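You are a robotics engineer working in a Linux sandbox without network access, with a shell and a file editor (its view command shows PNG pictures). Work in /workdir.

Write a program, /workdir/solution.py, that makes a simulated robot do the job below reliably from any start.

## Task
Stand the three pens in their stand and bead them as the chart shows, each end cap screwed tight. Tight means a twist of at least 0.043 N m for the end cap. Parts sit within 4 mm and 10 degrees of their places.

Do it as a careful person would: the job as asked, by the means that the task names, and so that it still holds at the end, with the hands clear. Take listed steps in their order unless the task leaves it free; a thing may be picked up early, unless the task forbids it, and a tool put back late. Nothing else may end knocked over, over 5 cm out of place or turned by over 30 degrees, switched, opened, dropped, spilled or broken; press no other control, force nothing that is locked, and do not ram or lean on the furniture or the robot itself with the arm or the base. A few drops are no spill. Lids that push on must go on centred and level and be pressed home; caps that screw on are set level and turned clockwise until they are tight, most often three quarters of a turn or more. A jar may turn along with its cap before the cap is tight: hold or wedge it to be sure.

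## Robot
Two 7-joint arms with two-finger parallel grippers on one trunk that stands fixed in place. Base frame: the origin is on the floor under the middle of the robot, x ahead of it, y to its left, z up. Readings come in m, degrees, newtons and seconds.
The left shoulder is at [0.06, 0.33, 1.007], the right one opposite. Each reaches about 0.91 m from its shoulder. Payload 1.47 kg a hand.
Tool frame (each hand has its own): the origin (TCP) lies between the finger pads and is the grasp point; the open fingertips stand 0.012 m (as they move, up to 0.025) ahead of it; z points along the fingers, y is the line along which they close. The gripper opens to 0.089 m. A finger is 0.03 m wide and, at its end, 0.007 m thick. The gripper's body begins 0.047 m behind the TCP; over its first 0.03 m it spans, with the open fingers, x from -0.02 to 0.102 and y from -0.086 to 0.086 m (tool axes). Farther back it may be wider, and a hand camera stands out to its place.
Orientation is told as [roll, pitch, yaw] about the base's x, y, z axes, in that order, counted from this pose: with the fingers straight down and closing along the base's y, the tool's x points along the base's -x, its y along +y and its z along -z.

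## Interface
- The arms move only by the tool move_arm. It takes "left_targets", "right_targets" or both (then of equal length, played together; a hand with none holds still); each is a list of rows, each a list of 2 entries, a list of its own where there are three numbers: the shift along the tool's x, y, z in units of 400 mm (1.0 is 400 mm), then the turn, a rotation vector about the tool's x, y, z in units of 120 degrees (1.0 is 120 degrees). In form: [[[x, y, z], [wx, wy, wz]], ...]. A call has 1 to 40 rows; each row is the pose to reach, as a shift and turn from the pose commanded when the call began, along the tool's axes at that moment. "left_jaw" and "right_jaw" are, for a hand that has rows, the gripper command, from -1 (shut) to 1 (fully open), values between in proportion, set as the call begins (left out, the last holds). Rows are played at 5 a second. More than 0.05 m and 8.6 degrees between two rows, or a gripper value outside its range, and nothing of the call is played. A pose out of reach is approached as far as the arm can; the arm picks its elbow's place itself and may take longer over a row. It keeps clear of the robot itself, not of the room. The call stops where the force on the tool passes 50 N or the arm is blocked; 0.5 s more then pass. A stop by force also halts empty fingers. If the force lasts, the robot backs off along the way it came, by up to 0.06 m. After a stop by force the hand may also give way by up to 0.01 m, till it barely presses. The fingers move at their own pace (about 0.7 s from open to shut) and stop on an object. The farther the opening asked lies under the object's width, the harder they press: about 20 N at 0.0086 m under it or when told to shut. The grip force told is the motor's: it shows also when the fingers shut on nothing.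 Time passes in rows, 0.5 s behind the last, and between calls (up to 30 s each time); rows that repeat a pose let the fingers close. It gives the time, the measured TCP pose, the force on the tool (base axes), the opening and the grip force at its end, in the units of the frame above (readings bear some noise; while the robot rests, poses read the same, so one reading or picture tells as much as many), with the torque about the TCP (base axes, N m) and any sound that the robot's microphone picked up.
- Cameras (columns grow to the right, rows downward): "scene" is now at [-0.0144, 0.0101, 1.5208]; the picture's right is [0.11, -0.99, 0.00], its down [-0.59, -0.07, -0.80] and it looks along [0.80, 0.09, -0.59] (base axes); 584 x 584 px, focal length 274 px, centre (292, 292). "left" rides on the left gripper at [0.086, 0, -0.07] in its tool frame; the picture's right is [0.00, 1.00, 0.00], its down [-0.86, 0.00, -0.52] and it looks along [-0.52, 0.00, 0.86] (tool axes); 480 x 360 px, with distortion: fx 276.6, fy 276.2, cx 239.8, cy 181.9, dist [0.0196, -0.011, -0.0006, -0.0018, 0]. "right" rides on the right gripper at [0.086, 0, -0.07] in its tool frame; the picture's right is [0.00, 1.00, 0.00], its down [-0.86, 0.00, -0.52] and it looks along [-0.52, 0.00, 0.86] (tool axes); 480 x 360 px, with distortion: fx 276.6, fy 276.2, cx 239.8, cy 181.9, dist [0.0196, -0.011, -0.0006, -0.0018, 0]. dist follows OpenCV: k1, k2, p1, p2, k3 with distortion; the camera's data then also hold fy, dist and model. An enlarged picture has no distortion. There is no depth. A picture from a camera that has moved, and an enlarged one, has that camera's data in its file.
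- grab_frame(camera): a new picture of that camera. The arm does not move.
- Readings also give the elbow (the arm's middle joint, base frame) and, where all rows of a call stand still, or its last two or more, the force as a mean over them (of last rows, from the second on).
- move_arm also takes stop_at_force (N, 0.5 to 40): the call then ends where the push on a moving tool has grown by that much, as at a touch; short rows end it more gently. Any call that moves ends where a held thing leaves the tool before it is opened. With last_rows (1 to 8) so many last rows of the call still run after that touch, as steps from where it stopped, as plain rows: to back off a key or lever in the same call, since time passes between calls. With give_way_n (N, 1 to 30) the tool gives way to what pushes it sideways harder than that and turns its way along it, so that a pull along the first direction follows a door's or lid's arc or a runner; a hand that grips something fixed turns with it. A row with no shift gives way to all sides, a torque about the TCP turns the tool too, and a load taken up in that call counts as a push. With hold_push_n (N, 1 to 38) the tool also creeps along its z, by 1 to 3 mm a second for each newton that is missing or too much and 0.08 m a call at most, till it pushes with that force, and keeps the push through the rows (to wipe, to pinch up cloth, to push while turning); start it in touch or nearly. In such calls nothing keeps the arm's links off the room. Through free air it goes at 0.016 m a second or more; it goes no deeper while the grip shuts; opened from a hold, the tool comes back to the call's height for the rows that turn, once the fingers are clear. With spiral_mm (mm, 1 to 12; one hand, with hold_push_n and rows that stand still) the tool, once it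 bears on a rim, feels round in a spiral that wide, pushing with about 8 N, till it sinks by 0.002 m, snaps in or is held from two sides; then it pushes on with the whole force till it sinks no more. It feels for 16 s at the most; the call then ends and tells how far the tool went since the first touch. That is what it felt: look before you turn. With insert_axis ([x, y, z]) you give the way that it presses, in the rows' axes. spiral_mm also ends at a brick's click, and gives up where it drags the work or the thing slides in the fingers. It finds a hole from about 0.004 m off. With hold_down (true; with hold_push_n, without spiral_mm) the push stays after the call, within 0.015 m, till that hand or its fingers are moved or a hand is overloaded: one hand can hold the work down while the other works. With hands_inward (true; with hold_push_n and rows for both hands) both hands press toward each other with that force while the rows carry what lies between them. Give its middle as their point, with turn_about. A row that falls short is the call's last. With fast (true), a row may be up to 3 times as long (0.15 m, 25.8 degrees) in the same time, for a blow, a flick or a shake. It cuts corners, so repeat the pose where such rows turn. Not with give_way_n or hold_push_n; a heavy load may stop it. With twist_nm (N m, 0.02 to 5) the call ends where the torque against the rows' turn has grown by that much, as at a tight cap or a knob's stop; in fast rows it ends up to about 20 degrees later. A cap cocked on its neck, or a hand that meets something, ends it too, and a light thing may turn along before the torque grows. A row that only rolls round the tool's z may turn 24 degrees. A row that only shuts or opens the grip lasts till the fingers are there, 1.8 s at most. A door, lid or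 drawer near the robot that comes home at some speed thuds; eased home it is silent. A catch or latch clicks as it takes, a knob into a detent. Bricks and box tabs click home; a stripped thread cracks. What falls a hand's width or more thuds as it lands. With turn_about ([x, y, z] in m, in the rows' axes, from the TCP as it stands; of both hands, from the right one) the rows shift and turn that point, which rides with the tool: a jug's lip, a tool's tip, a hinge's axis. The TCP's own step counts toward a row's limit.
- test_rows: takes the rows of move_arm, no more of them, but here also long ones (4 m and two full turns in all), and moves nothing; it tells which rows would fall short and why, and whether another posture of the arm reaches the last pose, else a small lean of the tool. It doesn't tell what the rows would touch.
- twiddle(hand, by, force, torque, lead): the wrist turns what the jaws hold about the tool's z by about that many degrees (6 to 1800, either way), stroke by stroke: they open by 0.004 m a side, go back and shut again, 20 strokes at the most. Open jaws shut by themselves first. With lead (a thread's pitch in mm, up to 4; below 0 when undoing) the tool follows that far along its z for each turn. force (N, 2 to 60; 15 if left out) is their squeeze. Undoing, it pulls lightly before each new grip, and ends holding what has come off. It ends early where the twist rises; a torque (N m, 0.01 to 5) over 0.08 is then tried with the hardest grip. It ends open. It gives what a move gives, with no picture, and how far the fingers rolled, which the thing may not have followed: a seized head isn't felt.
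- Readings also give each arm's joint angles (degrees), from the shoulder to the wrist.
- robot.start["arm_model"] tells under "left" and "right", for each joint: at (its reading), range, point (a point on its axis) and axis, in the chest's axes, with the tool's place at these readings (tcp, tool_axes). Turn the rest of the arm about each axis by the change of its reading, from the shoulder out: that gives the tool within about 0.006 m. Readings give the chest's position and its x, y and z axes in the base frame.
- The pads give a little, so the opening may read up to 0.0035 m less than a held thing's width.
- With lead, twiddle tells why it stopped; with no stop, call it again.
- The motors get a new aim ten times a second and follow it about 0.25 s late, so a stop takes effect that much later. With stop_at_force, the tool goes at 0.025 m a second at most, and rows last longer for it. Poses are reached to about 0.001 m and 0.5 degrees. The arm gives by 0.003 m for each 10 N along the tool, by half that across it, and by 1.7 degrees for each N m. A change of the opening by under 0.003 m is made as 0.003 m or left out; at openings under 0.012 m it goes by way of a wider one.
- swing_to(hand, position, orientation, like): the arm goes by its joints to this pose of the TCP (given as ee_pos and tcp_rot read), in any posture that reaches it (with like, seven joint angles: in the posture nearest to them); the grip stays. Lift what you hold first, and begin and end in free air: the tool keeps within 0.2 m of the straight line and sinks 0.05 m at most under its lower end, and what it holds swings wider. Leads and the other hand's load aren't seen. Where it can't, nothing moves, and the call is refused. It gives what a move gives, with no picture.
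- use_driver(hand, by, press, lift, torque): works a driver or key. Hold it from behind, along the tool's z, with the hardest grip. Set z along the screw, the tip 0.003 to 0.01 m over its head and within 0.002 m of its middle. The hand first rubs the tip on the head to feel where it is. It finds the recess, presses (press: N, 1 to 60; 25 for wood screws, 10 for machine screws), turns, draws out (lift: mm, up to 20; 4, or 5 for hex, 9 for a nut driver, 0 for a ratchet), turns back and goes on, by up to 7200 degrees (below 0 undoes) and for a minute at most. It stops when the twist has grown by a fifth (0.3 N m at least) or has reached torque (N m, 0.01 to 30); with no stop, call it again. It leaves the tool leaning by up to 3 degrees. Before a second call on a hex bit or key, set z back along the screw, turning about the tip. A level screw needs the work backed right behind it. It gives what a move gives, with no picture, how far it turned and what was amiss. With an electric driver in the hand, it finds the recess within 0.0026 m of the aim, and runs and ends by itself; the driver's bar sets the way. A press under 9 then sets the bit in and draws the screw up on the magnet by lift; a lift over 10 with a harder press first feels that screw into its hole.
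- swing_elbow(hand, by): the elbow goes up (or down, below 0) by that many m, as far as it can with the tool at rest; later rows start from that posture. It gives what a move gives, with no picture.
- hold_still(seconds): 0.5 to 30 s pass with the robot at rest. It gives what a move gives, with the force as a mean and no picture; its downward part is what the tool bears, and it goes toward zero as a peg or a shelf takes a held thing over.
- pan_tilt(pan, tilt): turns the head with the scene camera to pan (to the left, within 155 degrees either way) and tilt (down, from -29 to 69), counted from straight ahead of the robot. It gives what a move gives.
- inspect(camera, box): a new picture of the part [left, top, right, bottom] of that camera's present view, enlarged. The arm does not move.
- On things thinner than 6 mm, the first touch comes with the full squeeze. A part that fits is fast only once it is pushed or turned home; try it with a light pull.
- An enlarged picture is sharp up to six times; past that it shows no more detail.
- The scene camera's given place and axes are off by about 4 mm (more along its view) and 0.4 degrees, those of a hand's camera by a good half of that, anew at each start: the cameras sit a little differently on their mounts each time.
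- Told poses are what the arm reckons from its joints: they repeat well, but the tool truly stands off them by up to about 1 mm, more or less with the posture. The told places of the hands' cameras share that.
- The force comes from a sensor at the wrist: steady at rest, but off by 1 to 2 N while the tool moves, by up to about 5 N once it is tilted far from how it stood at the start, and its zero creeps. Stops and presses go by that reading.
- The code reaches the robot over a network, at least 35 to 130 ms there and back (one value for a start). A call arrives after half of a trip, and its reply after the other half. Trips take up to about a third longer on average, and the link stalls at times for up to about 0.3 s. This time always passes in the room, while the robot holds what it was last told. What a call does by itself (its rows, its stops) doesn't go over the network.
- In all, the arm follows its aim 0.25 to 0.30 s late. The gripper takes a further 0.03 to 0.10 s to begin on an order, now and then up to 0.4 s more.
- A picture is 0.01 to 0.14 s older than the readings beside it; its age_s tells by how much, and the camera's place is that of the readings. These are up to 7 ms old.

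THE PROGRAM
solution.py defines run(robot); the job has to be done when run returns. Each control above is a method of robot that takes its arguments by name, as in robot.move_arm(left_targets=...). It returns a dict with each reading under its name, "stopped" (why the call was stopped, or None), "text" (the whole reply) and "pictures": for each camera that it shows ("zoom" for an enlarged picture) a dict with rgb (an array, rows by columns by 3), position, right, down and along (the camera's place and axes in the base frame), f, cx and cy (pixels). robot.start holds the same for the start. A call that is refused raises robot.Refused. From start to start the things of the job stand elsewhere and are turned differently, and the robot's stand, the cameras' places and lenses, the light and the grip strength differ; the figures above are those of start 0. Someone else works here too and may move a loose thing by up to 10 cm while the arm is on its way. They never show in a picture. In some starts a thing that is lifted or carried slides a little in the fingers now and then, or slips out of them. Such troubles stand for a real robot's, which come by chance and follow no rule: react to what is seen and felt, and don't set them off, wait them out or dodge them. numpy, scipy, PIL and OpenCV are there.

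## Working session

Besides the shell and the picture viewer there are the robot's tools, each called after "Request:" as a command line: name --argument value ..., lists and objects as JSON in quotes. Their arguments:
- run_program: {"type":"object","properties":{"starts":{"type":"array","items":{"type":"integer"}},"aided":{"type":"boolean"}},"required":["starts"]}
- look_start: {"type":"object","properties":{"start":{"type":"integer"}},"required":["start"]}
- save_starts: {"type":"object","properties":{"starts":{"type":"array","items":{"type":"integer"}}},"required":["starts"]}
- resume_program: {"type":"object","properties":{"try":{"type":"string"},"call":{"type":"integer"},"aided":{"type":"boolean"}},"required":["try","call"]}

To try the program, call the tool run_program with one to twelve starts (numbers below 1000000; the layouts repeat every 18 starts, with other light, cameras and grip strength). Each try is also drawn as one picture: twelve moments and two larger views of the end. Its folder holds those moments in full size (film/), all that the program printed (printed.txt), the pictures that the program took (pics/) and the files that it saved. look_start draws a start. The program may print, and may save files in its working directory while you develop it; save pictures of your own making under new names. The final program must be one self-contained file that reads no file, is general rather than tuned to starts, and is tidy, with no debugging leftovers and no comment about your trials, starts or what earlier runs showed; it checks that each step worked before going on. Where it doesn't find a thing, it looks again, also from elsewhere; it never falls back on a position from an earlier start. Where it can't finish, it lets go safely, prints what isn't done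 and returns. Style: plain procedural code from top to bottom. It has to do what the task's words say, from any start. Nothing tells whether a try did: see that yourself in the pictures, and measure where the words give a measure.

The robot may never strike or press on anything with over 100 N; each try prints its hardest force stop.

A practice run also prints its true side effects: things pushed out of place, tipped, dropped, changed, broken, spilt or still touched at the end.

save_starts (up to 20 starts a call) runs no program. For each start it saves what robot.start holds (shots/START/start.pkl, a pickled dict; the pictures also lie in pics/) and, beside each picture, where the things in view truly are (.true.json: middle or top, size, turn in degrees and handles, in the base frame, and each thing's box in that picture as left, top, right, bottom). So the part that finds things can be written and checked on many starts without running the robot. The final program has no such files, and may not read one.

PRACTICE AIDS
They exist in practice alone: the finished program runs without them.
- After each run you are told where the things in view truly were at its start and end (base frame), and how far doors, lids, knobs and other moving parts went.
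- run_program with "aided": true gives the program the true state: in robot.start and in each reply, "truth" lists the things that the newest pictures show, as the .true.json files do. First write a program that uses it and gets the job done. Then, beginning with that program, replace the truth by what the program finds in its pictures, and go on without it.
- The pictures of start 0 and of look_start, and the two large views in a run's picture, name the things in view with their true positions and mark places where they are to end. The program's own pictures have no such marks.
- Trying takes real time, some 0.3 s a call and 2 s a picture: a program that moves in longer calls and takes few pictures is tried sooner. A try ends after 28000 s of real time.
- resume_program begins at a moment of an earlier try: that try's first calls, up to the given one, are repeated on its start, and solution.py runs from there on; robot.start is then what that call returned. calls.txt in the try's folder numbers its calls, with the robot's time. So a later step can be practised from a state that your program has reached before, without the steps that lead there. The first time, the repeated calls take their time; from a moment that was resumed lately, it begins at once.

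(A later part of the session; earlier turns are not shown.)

```bash
cd /workdir; cat src/p2.py
```

```text
# ---------------------------------------------------------------- moving

def tool(azimuth, tilt):
    """Fingers tilted from straight down towards azimuth, closing level, with the camera on top."""
    return turn('yz', [180 - tilt, azimuth]) @ turn('z', 180)


def radial(hand, point):
    return bearing(point - SHOULDER[hand])


def other(hand):
    return HANDS[hand == 'left']


def pose(job, hand):
    axes = turn('xyz', job.reading[hand + '_tcp_rot']) @ np.diag([-1, 1, -1])
    return np.array(job.reading[hand + '_ee_pos']) + axes @ CORNER, axes


def width(job, hand):
    return job.reading[hand + '_grip_width']


def was_stopped(job):
    """Whether the last call was stopped; then both hands go on from where they are."""
    if job.reading['stopped']:
        job.aim = {hand: pose(job, hand) for hand in HANDS}
    return bool(job.reading['stopped'])


def falls_short(job, hand, slack):
    """Whether a hand is not where it was sent; then it goes on from where it is."""
    (point, axes), (aim, aim_axes) = pose(job, hand), job.aim[hand]
    short = np.linalg.norm(point - aim) > slack or np.trace(axes.T @ aim_axes) < 2.98
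    if short:
        job.aim[hand] = point, axes
    return short


def steps(path, step):
    """The poses of path with others between them, near enough to each other to be rows."""
    poses = path[:1]
    for point, axes in path[1:]:
        start, start_axes = poses[-1]
        spin = Rotation.from_matrix(start_axes.T @ axes).as_rotvec()
        count = int(max(np.linalg.norm(point - start) / step, np.degrees(np.linalg.norm(spin)) / 8.4)) + 1
        poses += [(start + share * (point - start), start_axes @ Rotation.from_rotvec(share * spin).as_matrix())
                  for share in np.arange(1, count + 1) / count]
    return poses


def move(job, hand, path, opening=None, step=0.04, **options):
    """Takes the hand through the poses of path; tells why it was stopped, or None."""
    poses = steps([job.aim[hand]] + path, step)
    if opening is not None:
        options[hand + '_jaw'] = float(np.clip(2 * opening / 0.089 - 1, -1, 1))
    for first in range(0, len(poses) - 1, 40):
        (start, start_axes), *rest = poses[first:first + 41]
        rows = [[((start_axes.T @ (point - axes @ CORNER - start) + CORNER) / 0.4).tolist(),
                 (Rotation.from_matrix(start_axes.T @ axes).as_rotvec(degrees=True) / 120).tolist()]
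                for point, axes in rest]
        job.reading = job.robot.move_arm(**{hand + '_targets': rows}, **options)
        if was_stopped(job):
            return job.reading['stopped']
        job.aim[hand] = rest[-1]
        if falls_short(job, hand, 0.015):
            log('short', hand)
            break
    return None


def glide(job, hand, path, opening=None, step=0.04):
    """A move through free air, which has to arrive."""
    stopped = move(job, hand, path + path[-1:], opening, step)
    if stopped or np.linalg.norm(pose(job, hand)[0] - path[-1][0]) > 0.004:
        job.aim[hand] = pose(job, hand)
        raise Trouble(f'the {hand} hand did not get to its place ({stopped})')


def settle(job):
    """Lets the hands come to rest, so that pictures and poses agree."""
    job.reading = job.robot.hold_still(seconds=0.5)
    if was_stopped(job):
        raise Trouble(job.reading['stopped'])


def set_fingers(job, hand, opening):
    move(job, hand, [job.aim[hand]], opening)
    return width(job, hand)


def wrist_at(hand, point, axes):
    """Where the wrist is at a pose: up the tool's axis, and beside it towards the robot and downwards."""
    aside = heading(radial(hand, point)) + UP
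    aside -= axes[:, 2] * (aside @ axes[:, 2])
    return point - axes @ (CORNER + 0.247 * UP) - 0.076 * aside / np.linalg.norm(aside)


def spare_reach(hand, point, axes):
    return ARM_SPAN - np.linalg.norm(wrist_at(hand, point, axes) - SHOULDER[hand])


def aspect(axes):
    """Azimuth and tilt of a hand's orientation."""
    return bearing(axes[:, 1]) + 90, np.degrees(np.arctan2(axes[2, 0], -axes[2, 2]))


def facing_out(hand, point):
    """The pose in which a hand travels: it faces straight out from the shoulder."""
    return point, tool(radial(hand, point), LOOK_TILT)


def way_out(hand, point, axes, z):
    """Poses from a pose up to the height z, where the hand turns till it faces out; all drawn in to be in reach."""
    ahead, top = radial(hand, point), at_height(point, max(z, point[2]))
    poses = [(point + 0.3 * (top - point), axes), (top, axes), (top, tool(ahead, max(aspect(axes)[1], 25))),
             facing_out(hand, top)]
    return [(place + 1.2 * min(spare_reach(hand, place, turned) - spare, 0) * heading(ahead), turned)
            for (place, turned), spare in zip(poses, (0.005, 0.005, 0.03, 0.005))]


def arc(hand, start, end):
    """The poses that a hand passes when it swings from one point to another."""
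    ends = [(radial(hand, point), apart(point, SHOULDER[hand]), point[2]) for point in (start, end)]
    return [facing_out(hand, at_height(SHOULDER[hand] + radius * heading(azimuth), z))
            for azimuth, radius, z in np.linspace(*ends, 12)]


def swing(job, hand, point):
    """Goes by the joints to face out at point, with the elbow up and the wrist unwound."""
    point, axes = facing_out(hand, point)
    wrist = wrist_at(hand, point, axes) - SHOULDER[hand]
    span = np.linalg.norm(wrist)
    lift = np.degrees(np.arcsin(wrist[2] / span) + np.arccos((UPPER ** 2 + span ** 2 - LOWER ** 2) / (2 * UPPER * span)))
    bend = np.degrees(np.arccos((span ** 2 - UPPER ** 2 - LOWER ** 2) / (2 * UPPER * LOWER)))
    shoulder, elbow = 80 - lift, 23 + bend
    like = [radial(hand, point) * (-1 if hand == 'left' else 1), shoulder, 0, elbow, 0,
            180 - LOOK_TILT - shoulder - elbow, 0]
    angles = Rotation.from_matrix(axes @ np.diag([-1, 1, -1])).as_euler('xyz', degrees=True)
    try:
        job.reading = job.robot.swing_to(hand=hand, position=(point - axes @ CORNER).tolist(),
                                         orientation=angles.tolist(), like=like)
    except job.robot.Refused:
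        log('swing refused')
        glide(job, hand, [(point, axes)])
    job.aim[hand] = point, axes
    if was_stopped(job):
        raise Trouble(f'the {hand} arm was stopped in a swing')


def travel(job, hand, point, axes, opening=None):
    """Goes up, across and down to a pose; above the pens where the lower way isn't clear."""
    ways = []
    for end in (job.aim[hand], (point, axes)):
        low = way_out(hand, *end, job.held[hand].carry_z if hand in job.held else LOW_Z)
        ways.append(low if is_clear(job, steps(low[1:], 0.02), 0.02) else way_out(hand, *end, HIGH_Z))
    out, back = ways
    corners = [out[-1][0], back[-1][0]]
    if not is_clear(job, arc(hand, *corners), 0.03):
        corners[1:1] = [way_out(hand, *facing_out(hand, corner), HIGH_Z)[-1][0] for corner in corners]
    if not all(map(np.allclose, job.aim[hand], out[-1])) and move(job, hand, out):
        raise Trouble(f'the {hand} hand was stopped on its way up')
    for corner in corners:
        if not np.allclose(corner, job.aim[hand][0]):
            swing(job, hand, corner)
    glide(job, hand, back[-2::-1] + [(point, axes)], opening)
    settle(job)


def park(job, hand):
    if np.linalg.norm(job.aim[hand][0] - PARK[hand]) > 0.005:
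        travel(job, hand, *facing_out(hand, PARK[hand]))


def let_go(job, hand):
    """Opens the fingers a little and draws them back along themselves."""
    job.held.pop(hand, None)
    point, axes = job.aim[hand] = pose(job, hand)
    set_fingers(job, hand, width(job, hand) + 0.012)
    if move(job, hand, [(point - 0.045 * axes[:, 2], axes)], step=0.025):
        raise Trouble(f'the {hand} hand was stopped as it drew back')


# ---------------------------------------------------------------- keeping clear

def block(low, high, spacing):
    """Points on the faces of a box."""
    sides = [np.linspace(a, b, int((b - a) / spacing) + 2) for a, b in zip(low, high)]
    points = np.stack(np.meshgrid(*sides), -1).reshape(-1, 3)
    return points[((points == low) | (points == high)).any(1)]


@lru_cache
def hand_shape(opening):
    """Points on a hand with its camera, in tool axes from the fingers' corner."""
    finger = block((-0.015, 0, -0.044), (0.015, 0.008, 0.025), 0.003)
    rib = np.interp(finger[:, 2], [-0.044, -0.02, 0.01, 0.014], [3.7, 1.75, 1.75, 1])
    flank = np.interp(finger[:, 2], [-0.04, 0.01], [2.5, 1])
    finger[:, 1] = opening / 2 + finger[:, 1] * np.where(np.abs(finger[:, 0]) < 0.011, np.maximum(rib, flank), flank)
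    half = 0.055 + 0.35 * opening
    return np.vstack([finger, finger * [1, -1, 1], block((-0.022, -half, -0.08), (0.022, half, -0.044), 0.01),
                      block((-0.04, -0.055, -0.2), (0.04, 0.055, -0.08), 0.02),
                      block((0.03, -0.022, -0.11), (0.105, 0.022, -0.048), 0.015)]) - CORNER


def in_frame(thing, points):
    """Level coordinates of points along and across a thing."""
    return ((points - thing.centre) @ turn('z', thing.yaw))[..., :2]


def outside(thing, half, points):
    """How far points lie outside a thing's rectangle (below 0 within it)."""
    over = np.abs(in_frame(thing, points)) - half[:2]
    return np.linalg.norm(np.maximum(over, 0), axis=-1) + np.minimum(over.max(-1), 0)


def floor_under(job, point):
    if outside(job.stand, STAND_HALF, point) < 0:
        return at_height(point, STAND_Z)
    return at_height(point, MAT_Z if outside(job.mat, MAT_HALF, point) < 0 else TABLE_Z)


def hole(stand, pen, z=STAND_Z):
    return at_height(stand.centre + (1 - pen.index) * HOLE_PITCH * heading(stand.yaw), z)


def clearance(job, points, ignore=None, parts=True):
    """The least distance from points to the things on the table; a lying pen is ignored along with the rack."""
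    z = points[:, 2]
    gaps = [np.maximum(outside(job.stand, STAND_HALF, points), z - STAND_Z)]
    if not any(pen is ignore and not pen.standing for pen in job.pens):
        gaps.append(np.maximum(outside(job.rack, RACK_HALF, points), z - RACK_Z - 0.01))
    for pen in job.pens:
        if pen is not ignore and pen.standing:
            gaps.append(np.maximum(apart(points, hole(job.stand, pen)) - 0.011, z - TIP_Z - 0.012))
        elif pen is not ignore:
            gaps.append(np.maximum(outside(pen, PEN_HALF, points), z - pen.centre[2] - BARREL_RADIUS))
    for part in job.parts:
        if parts and part is not ignore and (part.checked or part.score > 0.35):
            radius, height = PARTS[part.kind][:2]
            gaps.append(np.maximum(apart(points, part.centre) - radius, z - part.centre[2] - max(radius, height / 2)))
    return np.min(gaps)


def is_clear(job, poses, margin):
    return job.rack is None or all(clearance(job, point + hand_shape(LOOK_OPENING) @ axes.T) > margin
                                   for point, axes in poses)


def elbow_y(hand, point, axes):
    """How far to the right the elbow comes at a pose: it swings out as the hand turns to the left."""
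    azimuth, tilt = aspect(axes)
    ahead = radial(hand, point)
    swivel = np.clip(wrap(azimuth - ahead), 0, 38) * (0.007 if tilt > 45 else 0.0025)
    return SHOULDER[hand][1] + 0.23 * heading(ahead)[1] - swivel


def room(job, hand, point, axes, opening, ignore=None):
    """How much room a hand has at a pose, counted up to a comfortable 0.01 m; below 0 if the pose won't do."""
    wrist = wrist_at(hand, point, axes)
    if spare_reach(hand, point, axes) < 0 or min(wrist[1], elbow_y(hand, point, axes)) < job.mat.centre[1] - SIDE_ROOM:
        return -1
    points = point + hand_shape(opening) @ axes.T
    gaps = [0.01, clearance(job, points, ignore), wrist[2] - 0.06 - MAT_Z]
    if point[2] < MAT_Z - 0.001:
        gaps.append(np.maximum(outside(job.mat, MAT_HALF, points), points[:, 2] - MAT_Z).min())
    return min(gaps)


def best_axes(job, hand, point, tilt, opening, ignore=None):
    """The room and the orientation of the best pose at point; facing straight out from the shoulder is liked."""
    ahead = radial(hand, point)
    rated = [(room(job, hand, point, tool(ahead + off, tilt), opening, ignore), off) for off in range(-90, 91, 5)]
    gap, off = max(rated, key=lambda option: option[0] - 0.00005 * abs(option[1]))
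    return gap, tool(ahead + off, tilt)


# ---------------------------------------------------------------- looking

def as_camera(picture):
    return {key: np.array(picture[key]) for key in ('rgb', 'position', 'right', 'down', 'along', 'f', 'cx', 'cy')}


def photograph(job, camera, points):
    """An enlarged picture of what lies round points, from the scene camera or a hand's."""
    if camera == 'scene':
        cam, shift = job.scene_cam, job.shift['scene']
    else:
        point, axes = pose(job, camera)
        mount = job.mount[camera]
        cam = {**mount, **{key: axes @ mount[key] for key in ('right', 'down', 'along')},
               'position': point + axes @ mount['position']}
        shift = axes @ job.shift[camera]
    size = np.array(cam['rgb'].shape[1::-1])
    pixels = project(cam, points - shift)
    half = size * np.clip((np.ptp(pixels, axis=0) / size).max(), 1 / 6, 1) / 2
    middle = np.clip((pixels.min(0) + pixels.max(0)) / 2, half, size - half)
    reply = job.robot.inspect(camera=camera, box=[int(edge) for edge in (*(middle - half), *(middle + half))])
    cam = as_camera(reply['pictures']['zoom'])
    cam['position'] = cam['position'] + shift
    gain = job.gain[camera]
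    cam['rgb'] = np.float32(np.minimum(cam['rgb'] * gain, 255 * gain.min()))
    return cam


def look(job, camera, centre, half, step, crisp=False):
    return top_view(photograph(job, camera, square(centre, half)), centre, half, step, crisp)


def balance(job, camera):
    """Sets a camera's colour gains so that the mat shows grey."""
    rgb = look(job, camera, job.mat.centre - [0.04, 0, 0], (0.1, 0.25), 0.003).rgb.reshape(-1, 3) + 1
    job.gain[camera] = job.gain[camera] / np.median(rgb / rgb.mean(1, keepdims=True), 0)


def calibrate(job, hand):
    """Finds where a hand's camera really sits, from how the inner edges of the open fingers show."""
    point, axes = pose(job, hand)
    corners = [point + axes @ (PAD_CORNER - CORNER + [0, side * LOOK_OPENING / 2, 0]) for side in (-1, 1)]
    cam = photograph(job, hand, square(point, 0.036))
    slope = cv2.Sobel(cv2.GaussianBlur(np.log(cam['rgb'].mean(2) + 10), (0, 0), 1), -1, 1, 0)
    offsets = np.stack(np.meshgrid(*[np.arange(-45, 45, 0.5)] * 2), -1)
    run = np.linspace(0.004, 0.02, 30)[:, None]
    found = []
    for side, corner in zip((-1, 1), corners):
        edge = project(cam, corner + np.vstack([run * axes[:, 0], -run * axes[:, 2]]))
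        score = -side * sum(sample(slope, offsets + pixel) for pixel in edge)
        found.append(project(cam, corner) + offsets.reshape(-1, 2)[score.argmax()])
    fit = least_squares(lambda mm: (project(cam, corners - axes @ mm / 1000) - found).ravel(), np.zeros(3))
    job.shifts[hand].append(job.shift[hand] + fit.x / 1000)
    job.shift[hand] = np.median(job.shifts[hand], axis=0)


def note_stand(job, found):
    """Keeps the numbering of the holes: the stand's yaw points to the first one."""
    before = job.stand.yaw if job.stand else 75
    job.stand = SimpleNamespace(centre=found.centre, yaw=before + wrap(found.yaw - before, 180))


def spot_stand(job):
    view = look(job, 'scene', at_height(job.mat.centre, STAND_Z), (0.26, 0.45), 0.003)
    found = best_fit(view, stand_shape, range(0, 180, 4), 0.35, 'brown')
    if found.score < 0.35:
        raise Trouble('the stand is not to be seen')
    view = look(job, 'scene', found.centre, 0.15, 0.001)
    note_stand(job, best_fit(view, stand_shape, found.yaw + np.arange(-4, 4.1, 0.5), 0.01))


def measure_stand(job, hand):
    """Measures the stand with a hand's camera from where the hand is."""
    cam = photograph(job, hand, square(job.stand.centre, 0.25))
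    found = best_fit(top_view(cam, job.stand.centre, 0.25, 0.002), stand_shape,
                     job.stand.yaw + np.arange(-45, 46, 3), 0.14, 'brown')
    found = best_fit(top_view(cam, found.centre, 0.14, 0.0007), stand_shape,
                     found.yaw + np.arange(-3, 3.1, 0.5), 0.01)
    log('stand', hand, found)
    if found.score < 0.38:
        raise Trouble('the hand does not see the stand')
    note_stand(job, found)


def visit_stand(job, hand, opening=None):
    """Brings a hand before the stand and measures it from there."""
    park(job, other(hand))
    azimuth = radial(hand, job.stand.centre)
    travel(job, hand, at_height(job.stand.centre, HIGH_Z) - 0.13 * heading(azimuth), tool(azimuth, LOOK_TILT), opening)
    if not job.shifts[hand]:
        balance(job, hand)
        calibrate(job, hand)
    measure_stand(job, hand)


def spot_parts(job, view):
    """What looks like a loose bead or cap in a view of the scene camera."""
    scores = []
    for kind in PARTS:
        bodies = [part_surface(kind) @ turn('z', yaw).T for yaw in range(0, 90, 15 if 'cube' in kind else 90)]
        share = area_mean(view, tint(view.rgb, kind), 0.8 * bodies[0])
        scores.append(np.max([edge_match(view, [body]) for body in bodies], 0) * np.minimum(share + 0.3, 1))
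    busy = view.edges[0] + view.edges[2]
    clutter = (9 * area_mean(view, busy, ring(0.033, 0)) - 4 * area_mean(view, busy, ring(0.022, 0))) / 5
    best = np.max(scores, 0)
    peaks = (best == cv2.dilate(best, np.ones((41, 41)))) & (best - clutter / 2 > 0.25)
    found = []
    for row, column in np.argwhere(peaks):
        near = {kind: score[max(row - 5, 0):row + 6, max(column - 5, 0):column + 6].max()
                for kind, score in zip(PARTS, scores)}
        kind = max(near, key=near.get)
        ray = np.array([onto_level(view.cam['position'], view.points[row, column], z + PARTS[kind][1] / 2)
                        for z in np.arange(TIP_Z, TABLE_Z - 0.002, -0.001)])
        ray = ray[:np.argmin([point[2] - PARTS[kind][1] / 2 > floor_under(job, point)[2] for point in ray])]
        centre = ray[-1]
        if clearance(job, ray, parts=False) > 0.003 and outside(job.rack, RACK_HALF + 0.008, centre) > 0 \
                and min(apart(centre, hole(job.stand, pen)) for pen in job.pens) > 0.012:
            score = best[row, column] - clutter[row, column] / 2
            found.append(SimpleNamespace(kind=kind, centre=centre, checked=False, likeness=near, score=score))
    return found


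def note_parts(job, found):
    for part in sorted(found, key=lambda part: -part.score):
        along, ahead = in_frame(job.mat, part.centre) * [1, -1]
        on_table = abs(along) < 0.59 and -0.23 < ahead < 0.16
        if on_table and all(apart(part.centre, known.centre) > 0.014 for known in job.parts):
            job.parts.append(part)
    log('parts', *[f'{p.kind} {(p.centre * 1000).round()} {p.score:.2f};' for p in job.parts])


def survey(job):
    """With both hands out of the way, finds the mat, the stand, the lying pens and the loose parts."""
    for hand in HANDS:
        park(job, hand)
    spot_mat(job)
    spot_stand(job)
    for pen in job.pens:
        if not pen.standing:
            spot_pen(job, pen)
    job.parts, found = [], []
    for along in (-0.48, -0.24, 0, 0.24, 0.48):
        centre = job.mat.centre + along * heading(job.mat.yaw) + [-0.03, 0, 0.007]
        parts = spot_parts(job, look(job, 'scene', centre, (0.2, 0.16), 0.0008))
        found += [part for part in parts if abs(part.centre[1] - centre[1]) < 0.14]
    note_parts(job, found)


def search(job):
    """Looks for loose parts from above with the hands' cameras, which also see behind things."""
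    for along, ahead in product((0.36, 0.12, -0.12, -0.36), (0.1, -0.12)):
        hand = HANDS[along < 0]
        park(job, other(hand))
        centre = job.mat.centre + along * heading(job.mat.yaw) + [ahead, 0, 0.007]
        travel(job, hand, at_height(centre, HIGH_Z) - [0.06, 0, 0], tool(radial(hand, centre), LOOK_TILT), 0.085)
        note_parts(job, spot_parts(job, look(job, hand, centre, (0.15, 0.2), 0.0008)))


def spot_mat(job):
    view = look(job, 'scene', np.array([0.71, 0.0, MAT_Z]), (0.27, 0.55), 0.002)
    job.mat = best_fit(view, lambda yaw: slab_shape(MAT_HALF, yaw), np.arange(80, 100.1, 1), 0.2)
    if job.mat.score < 0.25:
        raise Trouble('the mat is not to be seen')


def barrel_of(pen):
    return pen.centre - GRIP_TO_COLLAR * heading(pen.yaw)


def find_pen(job, pen, view, yaws, reach):
    """Finds a lying pen, on the rack or beside it; its centre is the top of its collar, its yaw that of its rod."""
    found = best_fit(view, pen_shape, yaws, reach, pen.colour)
    log('pen', pen.colour, found)
    if found.score < 0.25 or found.share < 0.15:
        raise Trouble(f'the {pen.colour} pen is not to be seen')
    pen.yaw, pen.centre = found.yaw, onto_level(view.cam['position'], found.centre, RACK_Z)
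    if job.rack and outside(job.rack, RACK_HALF, barrel_of(pen)) > 0:
        level = floor_under(job, barrel_of(pen))[2] + BARREL_RADIUS
        pen.centre = onto_level(view.cam['position'], found.centre, level)


def spot_pen(job, pen):
    """Finds a pen's barrel with the scene camera, then, enlarged, the way that its rod points."""
    view = look(job, 'scene', at_height(job.mat.centre, RACK_Z) - [0.03, 0, 0], (0.23, 0.55), 0.002)
    barrel = best_fit(view, lambda yaw: [pen_shape(yaw)[0] + GRIP_TO_COLLAR * heading(yaw)], range(0, 360, 6), 0.55,
                      pen.colour, untinted=-0.2)
    log('barrel', barrel)
    find_pen(job, pen, look(job, 'scene', barrel.centre, 0.13, 0.0007), barrel.yaw + np.r_[-8:9, 172:189], 0.06)


def stack_top(parts):
    """The height of the top of the parts on a pen."""
    return COLLAR_Z + sum(PARTS[kind][1] for kind in parts) + (0.003 if 'end cap' in parts else 0)


def peer(job, hand, pen, axes, side):
    """A picture of a standing pen from in front and from one side."""
    plumb = hole(job.stand, pen, TIP_Z)
    point = plumb + turn('z', bearing(axes[:, 2])) @ [-0.06, 0.04 * side, 0.04]
    start, start_axes = job.aim[hand]
    glide(job, hand, [(at_height(start, max(start[2], point[2])), start_axes), (point, axes)])
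    settle(job)
    return photograph(job, hand, square(plumb - 0.01 * UP, 0.03))


def find_top(job, pen, parts, cams):
    """Fits the last of parts on a pen, at the height that they give it."""
    kind = parts[-1]
    middle = hole(job.stand, pen, stack_top(parts) - PARTS[kind][1] / 2)
    first, *also = (top_view(cam, middle, 0.03, 0.0003) for cam in cams)
    surface = part_surface(kind)
    yaws = range(0, 90, 5 if 'cube' in kind else 90)
    return best_fit(first, lambda yaw: [surface @ turn('z', yaw).T], yaws, 0.01, kind, also)


def find_glint(cams, guess, reach):
    """The score and the place of the bright end face of a rod that all pictures show near a guess."""
    options = []
    for rise in np.arange(-0.005, 0.0051, 0.0005):
        score = 0
        for cam in cams:
            view = top_view(cam, guess + rise * UP, reach + 0.003, 0.00015)
            light = np.log(view.rgb[..., 2] + 15)
            face, end = (area_mean(view, light, ring(share * ROD_RADIUS, 0)) for share in (0.57, 1))
            score += np.sqrt(np.maximum(face - end, 0)) * (apart(view.points, guess) < reach) / len(cams)
        options.append((score.max(), view.points.reshape(-1, 3)[score.argmax()]))
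    return max(options, key=lambda option: option[0])


def find_tip(job, hand, pen, axes):
    """Measures where the tip of a standing pen's rod is, from two sides."""
    cams = [peer(job, hand, pen, axes, side) for side in (1, -1)]
    guess, reach = hole(job.stand, pen, TIP_Z), 0.01
    for cam in cams:
        keep('tip', cam, pen=pen, plumb=guess, hand=hand)
    if pen.parts:
        top = find_top(job, pen, pen.parts, cams)
        log('under', top)
        if top.score < 0.33:
            raise Trouble(f'the {pen.parts[-1]} on the {pen.colour} pen is not where it was')
        guess, reach = onto_level(hole(job.stand, pen, PIVOT_Z), top.centre, TIP_Z), 0.005
    if 'end cap' in pen.parts:
        return guess
    score, tip = find_glint(cams, guess, reach)
    log('tip', pen.colour, len(pen.parts), ((tip - hole(job.stand, pen, TIP_Z)) * 1000).round(1), f'{score:.2f} off {apart(tip, guess) * 1000:.1f}')
    if score < 0.3:
        raise Trouble(f'the tip of the {pen.colour} pen is not where it was')
    # The height is both measured and known; the middle between the two is surest.
    between = (cams[0]['position'] + cams[1]['position']) / 2
    return at_height(onto_level(between, tip, (tip[2] + TIP_Z) / 2), TIP_Z)


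def shows_on_top(job, hand, pen, axes, parts):
    """Whether the last of parts is to be seen on a pen, at the height that they give it."""
    cam = peer(job, hand, pen, axes, 0)
    keep('stack', cam, pen=pen, parts=parts, hand=hand, plumb=hole(job.stand, pen, TIP_Z))
    found = find_top(job, pen, parts, [cam])
    log('top', parts[-1], found)
    return found.score > 0.4
```

```bash
cd /workdir; sed -n 1,330p src/p3.py
```

```text
# ---------------------------------------------------------------- picking up and putting down

def go_above(job, hand, grasp, height):
    """From the pose in which a hand has looked at a thing, goes over its grasp and sets the fingers."""
    point, axes = job.aim[hand]
    above = at_height(grasp.point, max(point[2], grasp.point[2] + height))
    if np.trace(grasp.axes.T @ axes) > 2.4:
        glide(job, hand, [(above, grasp.axes)], grasp.opening)
    else:
        travel(job, hand, above, grasp.axes, grasp.opening)


def pick(job, hand, name, size, grasp):
    """Goes down to a grasp from the pose above it, takes a thing of a width and lifts it."""
    stopped = move(job, hand, [(grasp.point, grasp.axes)], stop_at_force=6)
    short = pose(job, hand)[0][2] - grasp.point[2]
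    grip = set_fingers(job, hand, 0) if short < grasp.slack else 0
    log('pick', name, f'{grip:.4f}', stopped, ((pose(job, hand)[0] - grasp.point) * 1000).round(1))
    if not size - 0.004 < grip < size + 0.002:
        job.missed.append(grasp)
        raise Trouble(f'the fingers missed the {name}')
    job.held[hand] = grasp
    glide(job, hand, [(grasp.point + 0.03 * UP, grasp.axes)], step=0.015)


def misses(job, point, axes):
    """How often the fingers have missed at about this pose."""
    return sum(apart(point, miss.point) < 0.008 and np.trace(axes.T @ miss.axes) > 2.93 for miss in job.missed)


def put_down(job, hand):
    """Sets what a hand holds down at the pose kept for that."""
    point, axes = job.held[hand].rest
    travel(job, hand, point + 0.025 * UP, axes)
    if not move(job, hand, [(point + 0.008 * UP, axes)], stop_at_force=5):
        move(job, hand, [(point, axes)], step=0.003, stop_at_force=3)
    let_go(job, hand)


# ---------------------------------------------------------------- pens

PEN_GRIP = np.array([0.015, 0.0, -0.004])  # where a pen lies between the fingers, from their corner


def pen_grasp(job, hand, pen, lying, skew, tilt, roll):
    """A way to grip the barrel of a pen that lies as lying does, raised till the fingers are above the floor."""
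    axes = Rotation.from_rotvec(roll * heading(lying.yaw + skew), degrees=True).as_matrix()
    axes = axes @ tool(lying.yaw + skew, tilt)
    barrel, opening = barrel_of(lying), 0.022 + 0.0006 * abs(skew)
    if outside(job.rack, RACK_HALF, barrel) < 0:
        # The fingers have to come down between the rack's combs.
        along = in_frame(job.rack, barrel)[0] * np.sign(heading(lying.yaw) @ heading(job.rack.yaw))
        barrel -= np.clip(along - np.clip(along, -0.004, 0.004), -0.025, 0.025) * heading(lying.yaw)
    point = barrel - axes @ PEN_GRIP
    point[2] += max(floor_under(job, barrel)[2] - (point + hand_shape(opening) @ axes.T)[:, 2].min(), 0)
    hold = barrel[2] - (point + axes @ [0.015, 0, 0])[2] + 0.015 * abs(axes[2, 0])
    gap = room(job, hand, point, axes, opening, pen) if abs(wrap(lying.yaw + skew - radial(hand, point))) < 165 else -1
    return SimpleNamespace(point=point, axes=axes, opening=opening, grip=axes.T @ (barrel - point), skew=skew,
                           tilt=tilt, hold=hold, merit=min(gap, hold, 0.005), slack=0.02, carry_z=HIGH_Z)


def pen_line(pen):
    return pen.centre + np.linspace(-PEN_HALF[0], PEN_HALF[0], 17)[:, None] * heading(pen.yaw)


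def lies_level(job, pen):
    """Whether a pen lies in a slot of the rack, or free on the floor."""
    along, across = np.abs(in_frame(job.rack, barrel_of(pen)))
    in_slot = along < 0.012 and across < RACK_HALF[1] - 0.015 and abs(wrap(pen.yaw - job.rack.yaw)) < 10
    line = pen_line(pen)
    return in_slot or outside(job.rack, RACK_HALF, line).min() > 0 and clearance(job, line, pen, parts=False) > 0


def resting_pose(job, hand, pen, tilt):
    """Where a pen that is held at a tilt can be laid on the mat, so that it is easy to take again."""
    options = []
    for x, y, side in product((-0.12, -0.09, -0.06), np.arange(-0.3, 0.31, 0.03), (-90, 90)):
        spot = job.mat.centre + [x, y, BARREL_RADIUS]
        lying = SimpleNamespace(centre=spot, yaw=radial(hand, spot) + side)
        lay, retake = (pen_grasp(job, hand, pen, lying, 0, angle, 0) for angle in (tilt, PEN_TILT - 90))
        merit = min(lay.merit, retake.merit, clearance(job, pen_line(lying)) - 0.012)
        options.append((merit - 0.003 * apart(spot, SHOULDER[hand]), lay))
    lay = max(options, key=lambda option: option[0])[1]
    return lay.point, lay.axes


def take_pen(job, hand, pen):
    """Picks a lying pen up by its barrel, in a grip in which it can be stood up."""
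    park(job, other(hand))
    azimuth = radial(hand, pen.centre)
    travel(job, hand, pen.centre + 0.07 * UP - 0.04 * heading(azimuth), tool(azimuth, LOOK_TILT), LOOK_OPENING)
    find_pen(job, pen, look(job, hand, pen.centre, 0.11, 0.0005), pen.yaw + np.arange(-8, 8.1, 1), 0.025)
    options = []
    for skew, tilt, roll in product((0, -20, 20, -40, 40), PEN_TILT - 90 + np.arange(-20, 61, 20), range(-18, 19, 6)):
        grasp = pen_grasp(job, hand, pen, pen, skew, tilt, roll)
        grasp.fit = skew == 0 and tilt == PEN_TILT - 90
        if grasp.hold > 0.001 and grasp.merit > -0.005:
            options.append((grasp.merit + 0.003 * grasp.fit - 0.00003 * abs(skew) - 0.00001 * abs(tilt)
                            - 0.00002 * abs(roll) + 0.05 * min(spare_reach(hand, grasp.point, grasp.axes), 0.012)
                            - 0.003 * misses(job, grasp.point, grasp.axes), grasp))
    if not options:
        raise Trouble(f'the {hand} hand has no room to take the {pen.colour} pen')
    grasp = max(options, key=lambda option: option[0])[1]
    grasp.rest = resting_pose(job, hand, pen, grasp.tilt)
    log('pen grasp', f'{grasp.merit:.4f}', grasp.skew, grasp.tilt, (grasp.grip * 1000).round(1), lies_level(job, pen), grasp.rest[0].round(3))
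    go_above(job, hand, grasp, 0.05)
    pick(job, hand, f'{pen.colour} pen', 2 * BARREL_RADIUS, grasp)
    if not (grasp.fit and lies_level(job, pen)):
        raise Trouble(f'the {pen.colour} pen lay askew and has to be taken anew')
    return grasp


def stand_pen(job, pen):
    hand = min(HANDS, key=lambda hand: apart(pen.centre, SHOULDER[hand]))
    grasp = take_pen(job, hand, pen)
    visit_stand(job, hand)
    gap, axes = best_axes(job, hand, hole(job.stand, pen, HOLD_Z), PEN_TILT, PEN_OPENING)
    if gap < 0.002:
        raise Trouble(f'the hole for the {pen.colour} pen is out of reach')
    home = at_height(hole(job.stand, pen) - axes @ grasp.grip, STAND_Z)
    above = (home + 0.05 * UP, axes)
    glide(job, hand, way_out(hand, *above, HIGH_Z)[::-1] + [above])
    for _ in range(3):
        if not move(job, hand, [(home + 0.003 * UP, axes)], stop_at_force=6):
            move(job, hand, [(home - 0.006 * UP, axes)], step=0.0015, stop_at_force=4)
            break
        log('insert stop', f'{pose(job, hand)[0][2] - STAND_Z:.4f}')
    point = pose(job, hand)[0]
    log('insert', f'{gap:.3f} {point[2] - STAND_Z:.4f}', job.reading[hand + '_contact_force'])
    if not -0.004 < point[2] - STAND_Z < 0.016 or width(job, hand) < BARREL_RADIUS:
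        raise Trouble(f'the {pen.colour} pen did not go into its hole')
    glide(job, hand, [(point + 0.002 * UP, axes)])
    pen.standing = True
    let_go(job, hand)


def hold_pen(job, hand, pen):
    """Grips a standing pen by its barrel, just above the stand; gives the hand's orientation."""
    visit_stand(job, hand)
    gap, axes = best_axes(job, hand, hole(job.stand, pen, HOLD_Z), PEN_TILT, PEN_OPENING, pen)
    if gap < 0.002:
        raise Trouble(f'the {hand} hand has no room to hold the {pen.colour} pen')
    point = hole(job.stand, pen, HOLD_Z) + 0.004 * heading(bearing(axes[:, 2]))
    travel(job, hand, point - 0.045 * axes[:, 2], axes, PEN_OPENING)
    stopped = move(job, hand, [(point, axes)], stop_at_force=6)
    grip = set_fingers(job, hand, 0)
    log('hold', hand, f'{gap:.4f} {grip:.4f}', round(bearing(axes[:, 2])), stopped)
    if stopped or not 0.007 < grip < 0.013:
        raise Trouble(f'the {hand} hand did not get hold of the {pen.colour} pen')
    return axes


# ---------------------------------------------------------------- loose parts

def family(kind):
    return HUES.get(kind.split()[0])


def fit_part(view, kind, reach):
    """Fits a part's outline, upright or lying; tilt and yaw tell the way of its axis."""
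    lying = range(0, 360 if kind == 'end cap' else 180, 10)
    choices = [(0, yaw) for yaw in range(0, 90, 3)] if 'cube' in kind else [(0, 0)] + [(90, yaw) for yaw in lying]
    surface = part_surface(kind)
    found = best_fit(view, lambda angles: [surface @ turn('yz', angles).T], choices, reach, kind)
    found.kind, (found.tilt, found.yaw) = kind, found.yaw
    return found


def find_bore(view, found):
    """Sets the tilt and yaw of a round bead or a cube by where its dark bore shows; if it doesn't, it lies."""
    half = PARTS[found.kind][1] / 2
    rings = np.array([ring(0.0017, half - 0.0008), ring(0.0045, half - 0.0008)])
    light = view.cam['rgb'].max(2)
    darkness = {}
    for angles in [(0, found.yaw)] + [(tilt, yaw) for tilt in range(20, 71, 5) for yaw in range(0, 360, 8)]:
        bore, around = sample(light, project(view.cam, found.centre + rings @ turn('yz', angles).T))
        darkness[angles] = bore.mean() / np.percentile(around, 25)
        if 'cube' in found.kind:
            break
    angles = min(darkness, key=darkness.get)
    log('bore', f'{darkness[angles]:.2f}', angles)
    found.tilt, found.yaw = angles if darkness[angles] < 0.85 else (90, found.yaw + 90 * np.random.randint(2) * ('cube' in found.kind))


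def measure_rim(job, hand, place):
    """Corrects the mat's place by how its rim runs near a place."""
    view = look(job, hand, at_height(place, MAT_Z), 0.045, 0.0007)
    inner = slab_shape(MAT_HALF - 0.004, job.mat.yaw)[:1]
    shape = [body + job.mat.centre - view.centre for body in slab_shape(MAT_HALF, job.mat.yaw) + inner]
    shift = best_fit(view, lambda _: shape, [0], 0.014).centre - view.centre
    near = np.abs(in_frame(job.mat, place)) > MAT_HALF[:2] - 0.035
    sides = turn('z', job.mat.yaw)[:, :2][:, near]
    keep('rim', view, hand=hand, mat=job.mat, shift=shift)
    log('rim', (shift * 1000).round(1), near)
    job.mat.centre = job.mat.centre + sides @ (shift @ sides)


def examine(job, hand, part):
    """Looks at a loose part from straight above: what it is, where, and how it lies. Tells if it is there."""
    park(job, other(hand))
    job.parts = [known for known in job.parts if known is not part]
    for height in (0.05, 0.1, 0.2):
        point = floor_under(job, part.centre) + height * UP
        gap, axes = best_axes(job, hand, point, LOOK_TILT, LOOK_OPENING)
        if gap > 0.005:
            break
    else:
        return False
    travel(job, hand, point, axes, LOOK_OPENING)
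    if len(job.shifts[hand]) < 3:
        calibrate(job, hand)
    if abs(outside(job.mat, MAT_HALF, part.centre) - 0.01) < 0.025:
        measure_rim(job, hand, part.centre)
    view = look(job, hand, floor_under(job, part.centre) + PARTS[part.kind][1] / 2 * UP, 0.034, 0.00025, crisp=True)
    keep('examine', view, hand=hand, kind=part.kind)
    found = max((fit_part(view, kind, 0.018) for kind in PARTS if family(kind) == family(part.kind)),
                key=lambda found: found.score)
    mottle = np.log(view.rgb.max(2) + 15)[apart(view.points, found.centre) < 0.0045].std()
    log('examine', hand, part.kind, found, ((found.centre - part.centre)[:2] * 1000).round(1), f'{mottle:.2f}')
    if found.score < (0.33 if mottle > 0.15 else 0.62):
        return False
    if 'round' in found.kind or 'cube' in found.kind:
        find_bore(view, found)
    radius, height = PARTS[found.kind][:2]
    middle = floor_under(job, found.centre)[2] + (radius if found.tilt else height / 2)
    part.centre = onto_level(view.cam['position'], found.centre, middle)
    part.kind, part.tilt, part.yaw, part.checked = found.kind, found.tilt, found.yaw, True
    job.parts.append(part)
    return True


def opening_for(kind):
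    return 2 * PARTS[kind][0] + 0.01


def grasps(job, hand, part, tilts):
    """The workable ways to grip a part, each with its merit: mainly the lesser of the room and the hold."""
    if 'cube' in part.kind or part.tilt and 'round' not in part.kind:
        azimuths = part.yaw + np.arange(0, 360, 90 if 'cube' in part.kind else 180)
    else:
        azimuths = range(0, 360, 10)
    floor, found = floor_under(job, part.centre), []
    for azimuth, tilt, setback, rise in product(azimuths, tilts, (0, 0.0015, 0.003, 0.005, 0.008, 0.027), (0, 0.0025)):
        axes, off = tool(azimuth, tilt), abs(wrap(azimuth - radial(hand, part.centre)))
        point = floor - setback * heading(azimuth) + (rise + 0.03 * max(-axes[2, 0], 0)) * UP
        grip = axes.T @ (part.centre - point)
        hold = min(grip[0], 0.03 - grip[0], -grip[2], 0.0025)
        if hold > 0.001 and off < (165 if tilt < 30 else 65):
            gap = room(job, hand, point, axes, opening_for(part.kind), part)
            if gap > 0.0005:
                merit = min(gap, hold) + 0.1 * gap - 0.000005 * off - 0.01 * setback - 0.2 * rise
                found.append(SimpleNamespace(point=point, axes=axes, opening=opening_for(part.kind), grip=grip,
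                                             merit=merit - 0.002 * misses(job, point, axes), rest=(point, axes),
                                             tilt=tilt, slack=0.005, carry_z=LOW_Z))
    return found


def grasp_part(job, hand, part, grasp):
    go_above(job, hand, grasp, 0.05)
    job.parts = [known for known in job.parts if known is not part]
    pick(job, hand, part.kind, 2 * PARTS[part.kind][0], grasp)


def relay(job, hand, part):
    """Moves a part to a free spot on the mat that both hands reach, and turns it upright as far as it can."""
    way = turn('yz', [part.tilt, part.yaw]) @ UP
    options = []
    for grasp, tilt in product(grasps(job, hand, part, (-15, 0, 10, 25, 40, 60)), range(-15, 61, 5)):
        upward = (tool(0, tilt) @ grasp.axes.T @ way)[2]
        askew = np.degrees(np.arccos(np.clip(upward if part.kind == 'end cap' else abs(upward), -1, 1)))
        options.append((grasp.merit - 0.00004 * askew, grasp, tilt, askew))
    if not options:
        raise Trouble(f'the {hand} hand has no room to take the {part.kind}')
    _, grasp, tilt, askew = max(options, key=lambda option: option[0])
    spots = []
    for x, y in product((-0.11, -0.08, -0.05), np.arange(-0.24, 0.25, 0.02)):
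        spot = np.array([job.mat.centre[0] + x, y, MAT_Z])
        axes = tool(radial(hand, spot), tilt)
        height = max(PARTS[part.kind][1] / 2 - (axes @ grasp.grip)[2], -0.03 * axes[2, 0], 0)
        point = at_height(spot - axes @ grasp.grip, MAT_Z + height)
        if spare_reach(hand, point, axes) > 0.015 and room(job, hand, point, axes, 0.035, part) > 0.005:
            spots.append((min(clearance(job, spot[None], part), 0.05) - 0.03 * apart(spot, part.centre), spot, point, axes))
    if not spots:
        raise Trouble(f'there is no free spot for the {part.kind}')
    _, spot, point, axes = max(spots, key=lambda option: option[0])
    log('relay', f'{grasp.merit:.4f}', round(bearing(grasp.axes[:, 0] - grasp.axes[:, 2] * 0)), grasp.tilt, tilt, round(askew), (grasp.grip * 1000).round(1), spot.round(3))
    grasp.rest = point, axes
    grasp_part(job, hand, part, grasp)
    put_down(job, hand)
    part.centre = spot + PARTS[part.kind][1] / 2 * UP
    job.parts.append(part)


def likeliest(job, kind):
    """The loose part that is most likely to be of a kind, or None."""
    options = [part for part in job.parts if part.kind == kind or family(part.kind) == family(kind) and not part.checked]
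    return max(options, default=None, key=lambda part: part.checked + part.score
               + 3 * (part.likeness[kind] - max(part.likeness.values())))


def take_part(job, kind, tilt, hands):
    """Picks up an upright part of a kind with one of hands; gives that hand."""
    lookouts, relays = [search, survey], 0
    while relays < 8:
        while lookouts and not likeliest(job, kind):
            lookouts.pop()(job)
        part = likeliest(job, kind)
        if part is None:
            raise Trouble(f'no {kind} is to be found')
        floor = floor_under(job, part.centre) + 0.002 * UP
        hand = max(HANDS, key=lambda hand: 0.02 * (hand in hands) - 0.01 * apart(floor, SHOULDER[hand])
                   + best_axes(job, hand, floor, tilt, opening_for(kind), part)[0])
        if examine(job, hand, part) and part.kind == kind:
            direct = grasps(job, hand, part, [tilt]) if hand in hands and not part.tilt else []
            if direct:
                grasp = max(direct, key=lambda grasp: grasp.merit)
                log('grasp', f'{grasp.merit:.4f}', round(bearing(grasp.axes[:, 2]) - radial(hand, grasp.point)), (grasp.grip * 1000).round(1))
                grasp_part(job, hand, part, grasp)
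                return hand
            relay(job, hand, part)
            relays += 1
    raise Trouble(f'the {kind} could not be set upright')


# ---------------------------------------------------------------- threading and capping

def held_foot(job, hand, kind):
    """Measures where the foot of the held part is, from the fingers' corner, in tool axes."""
```

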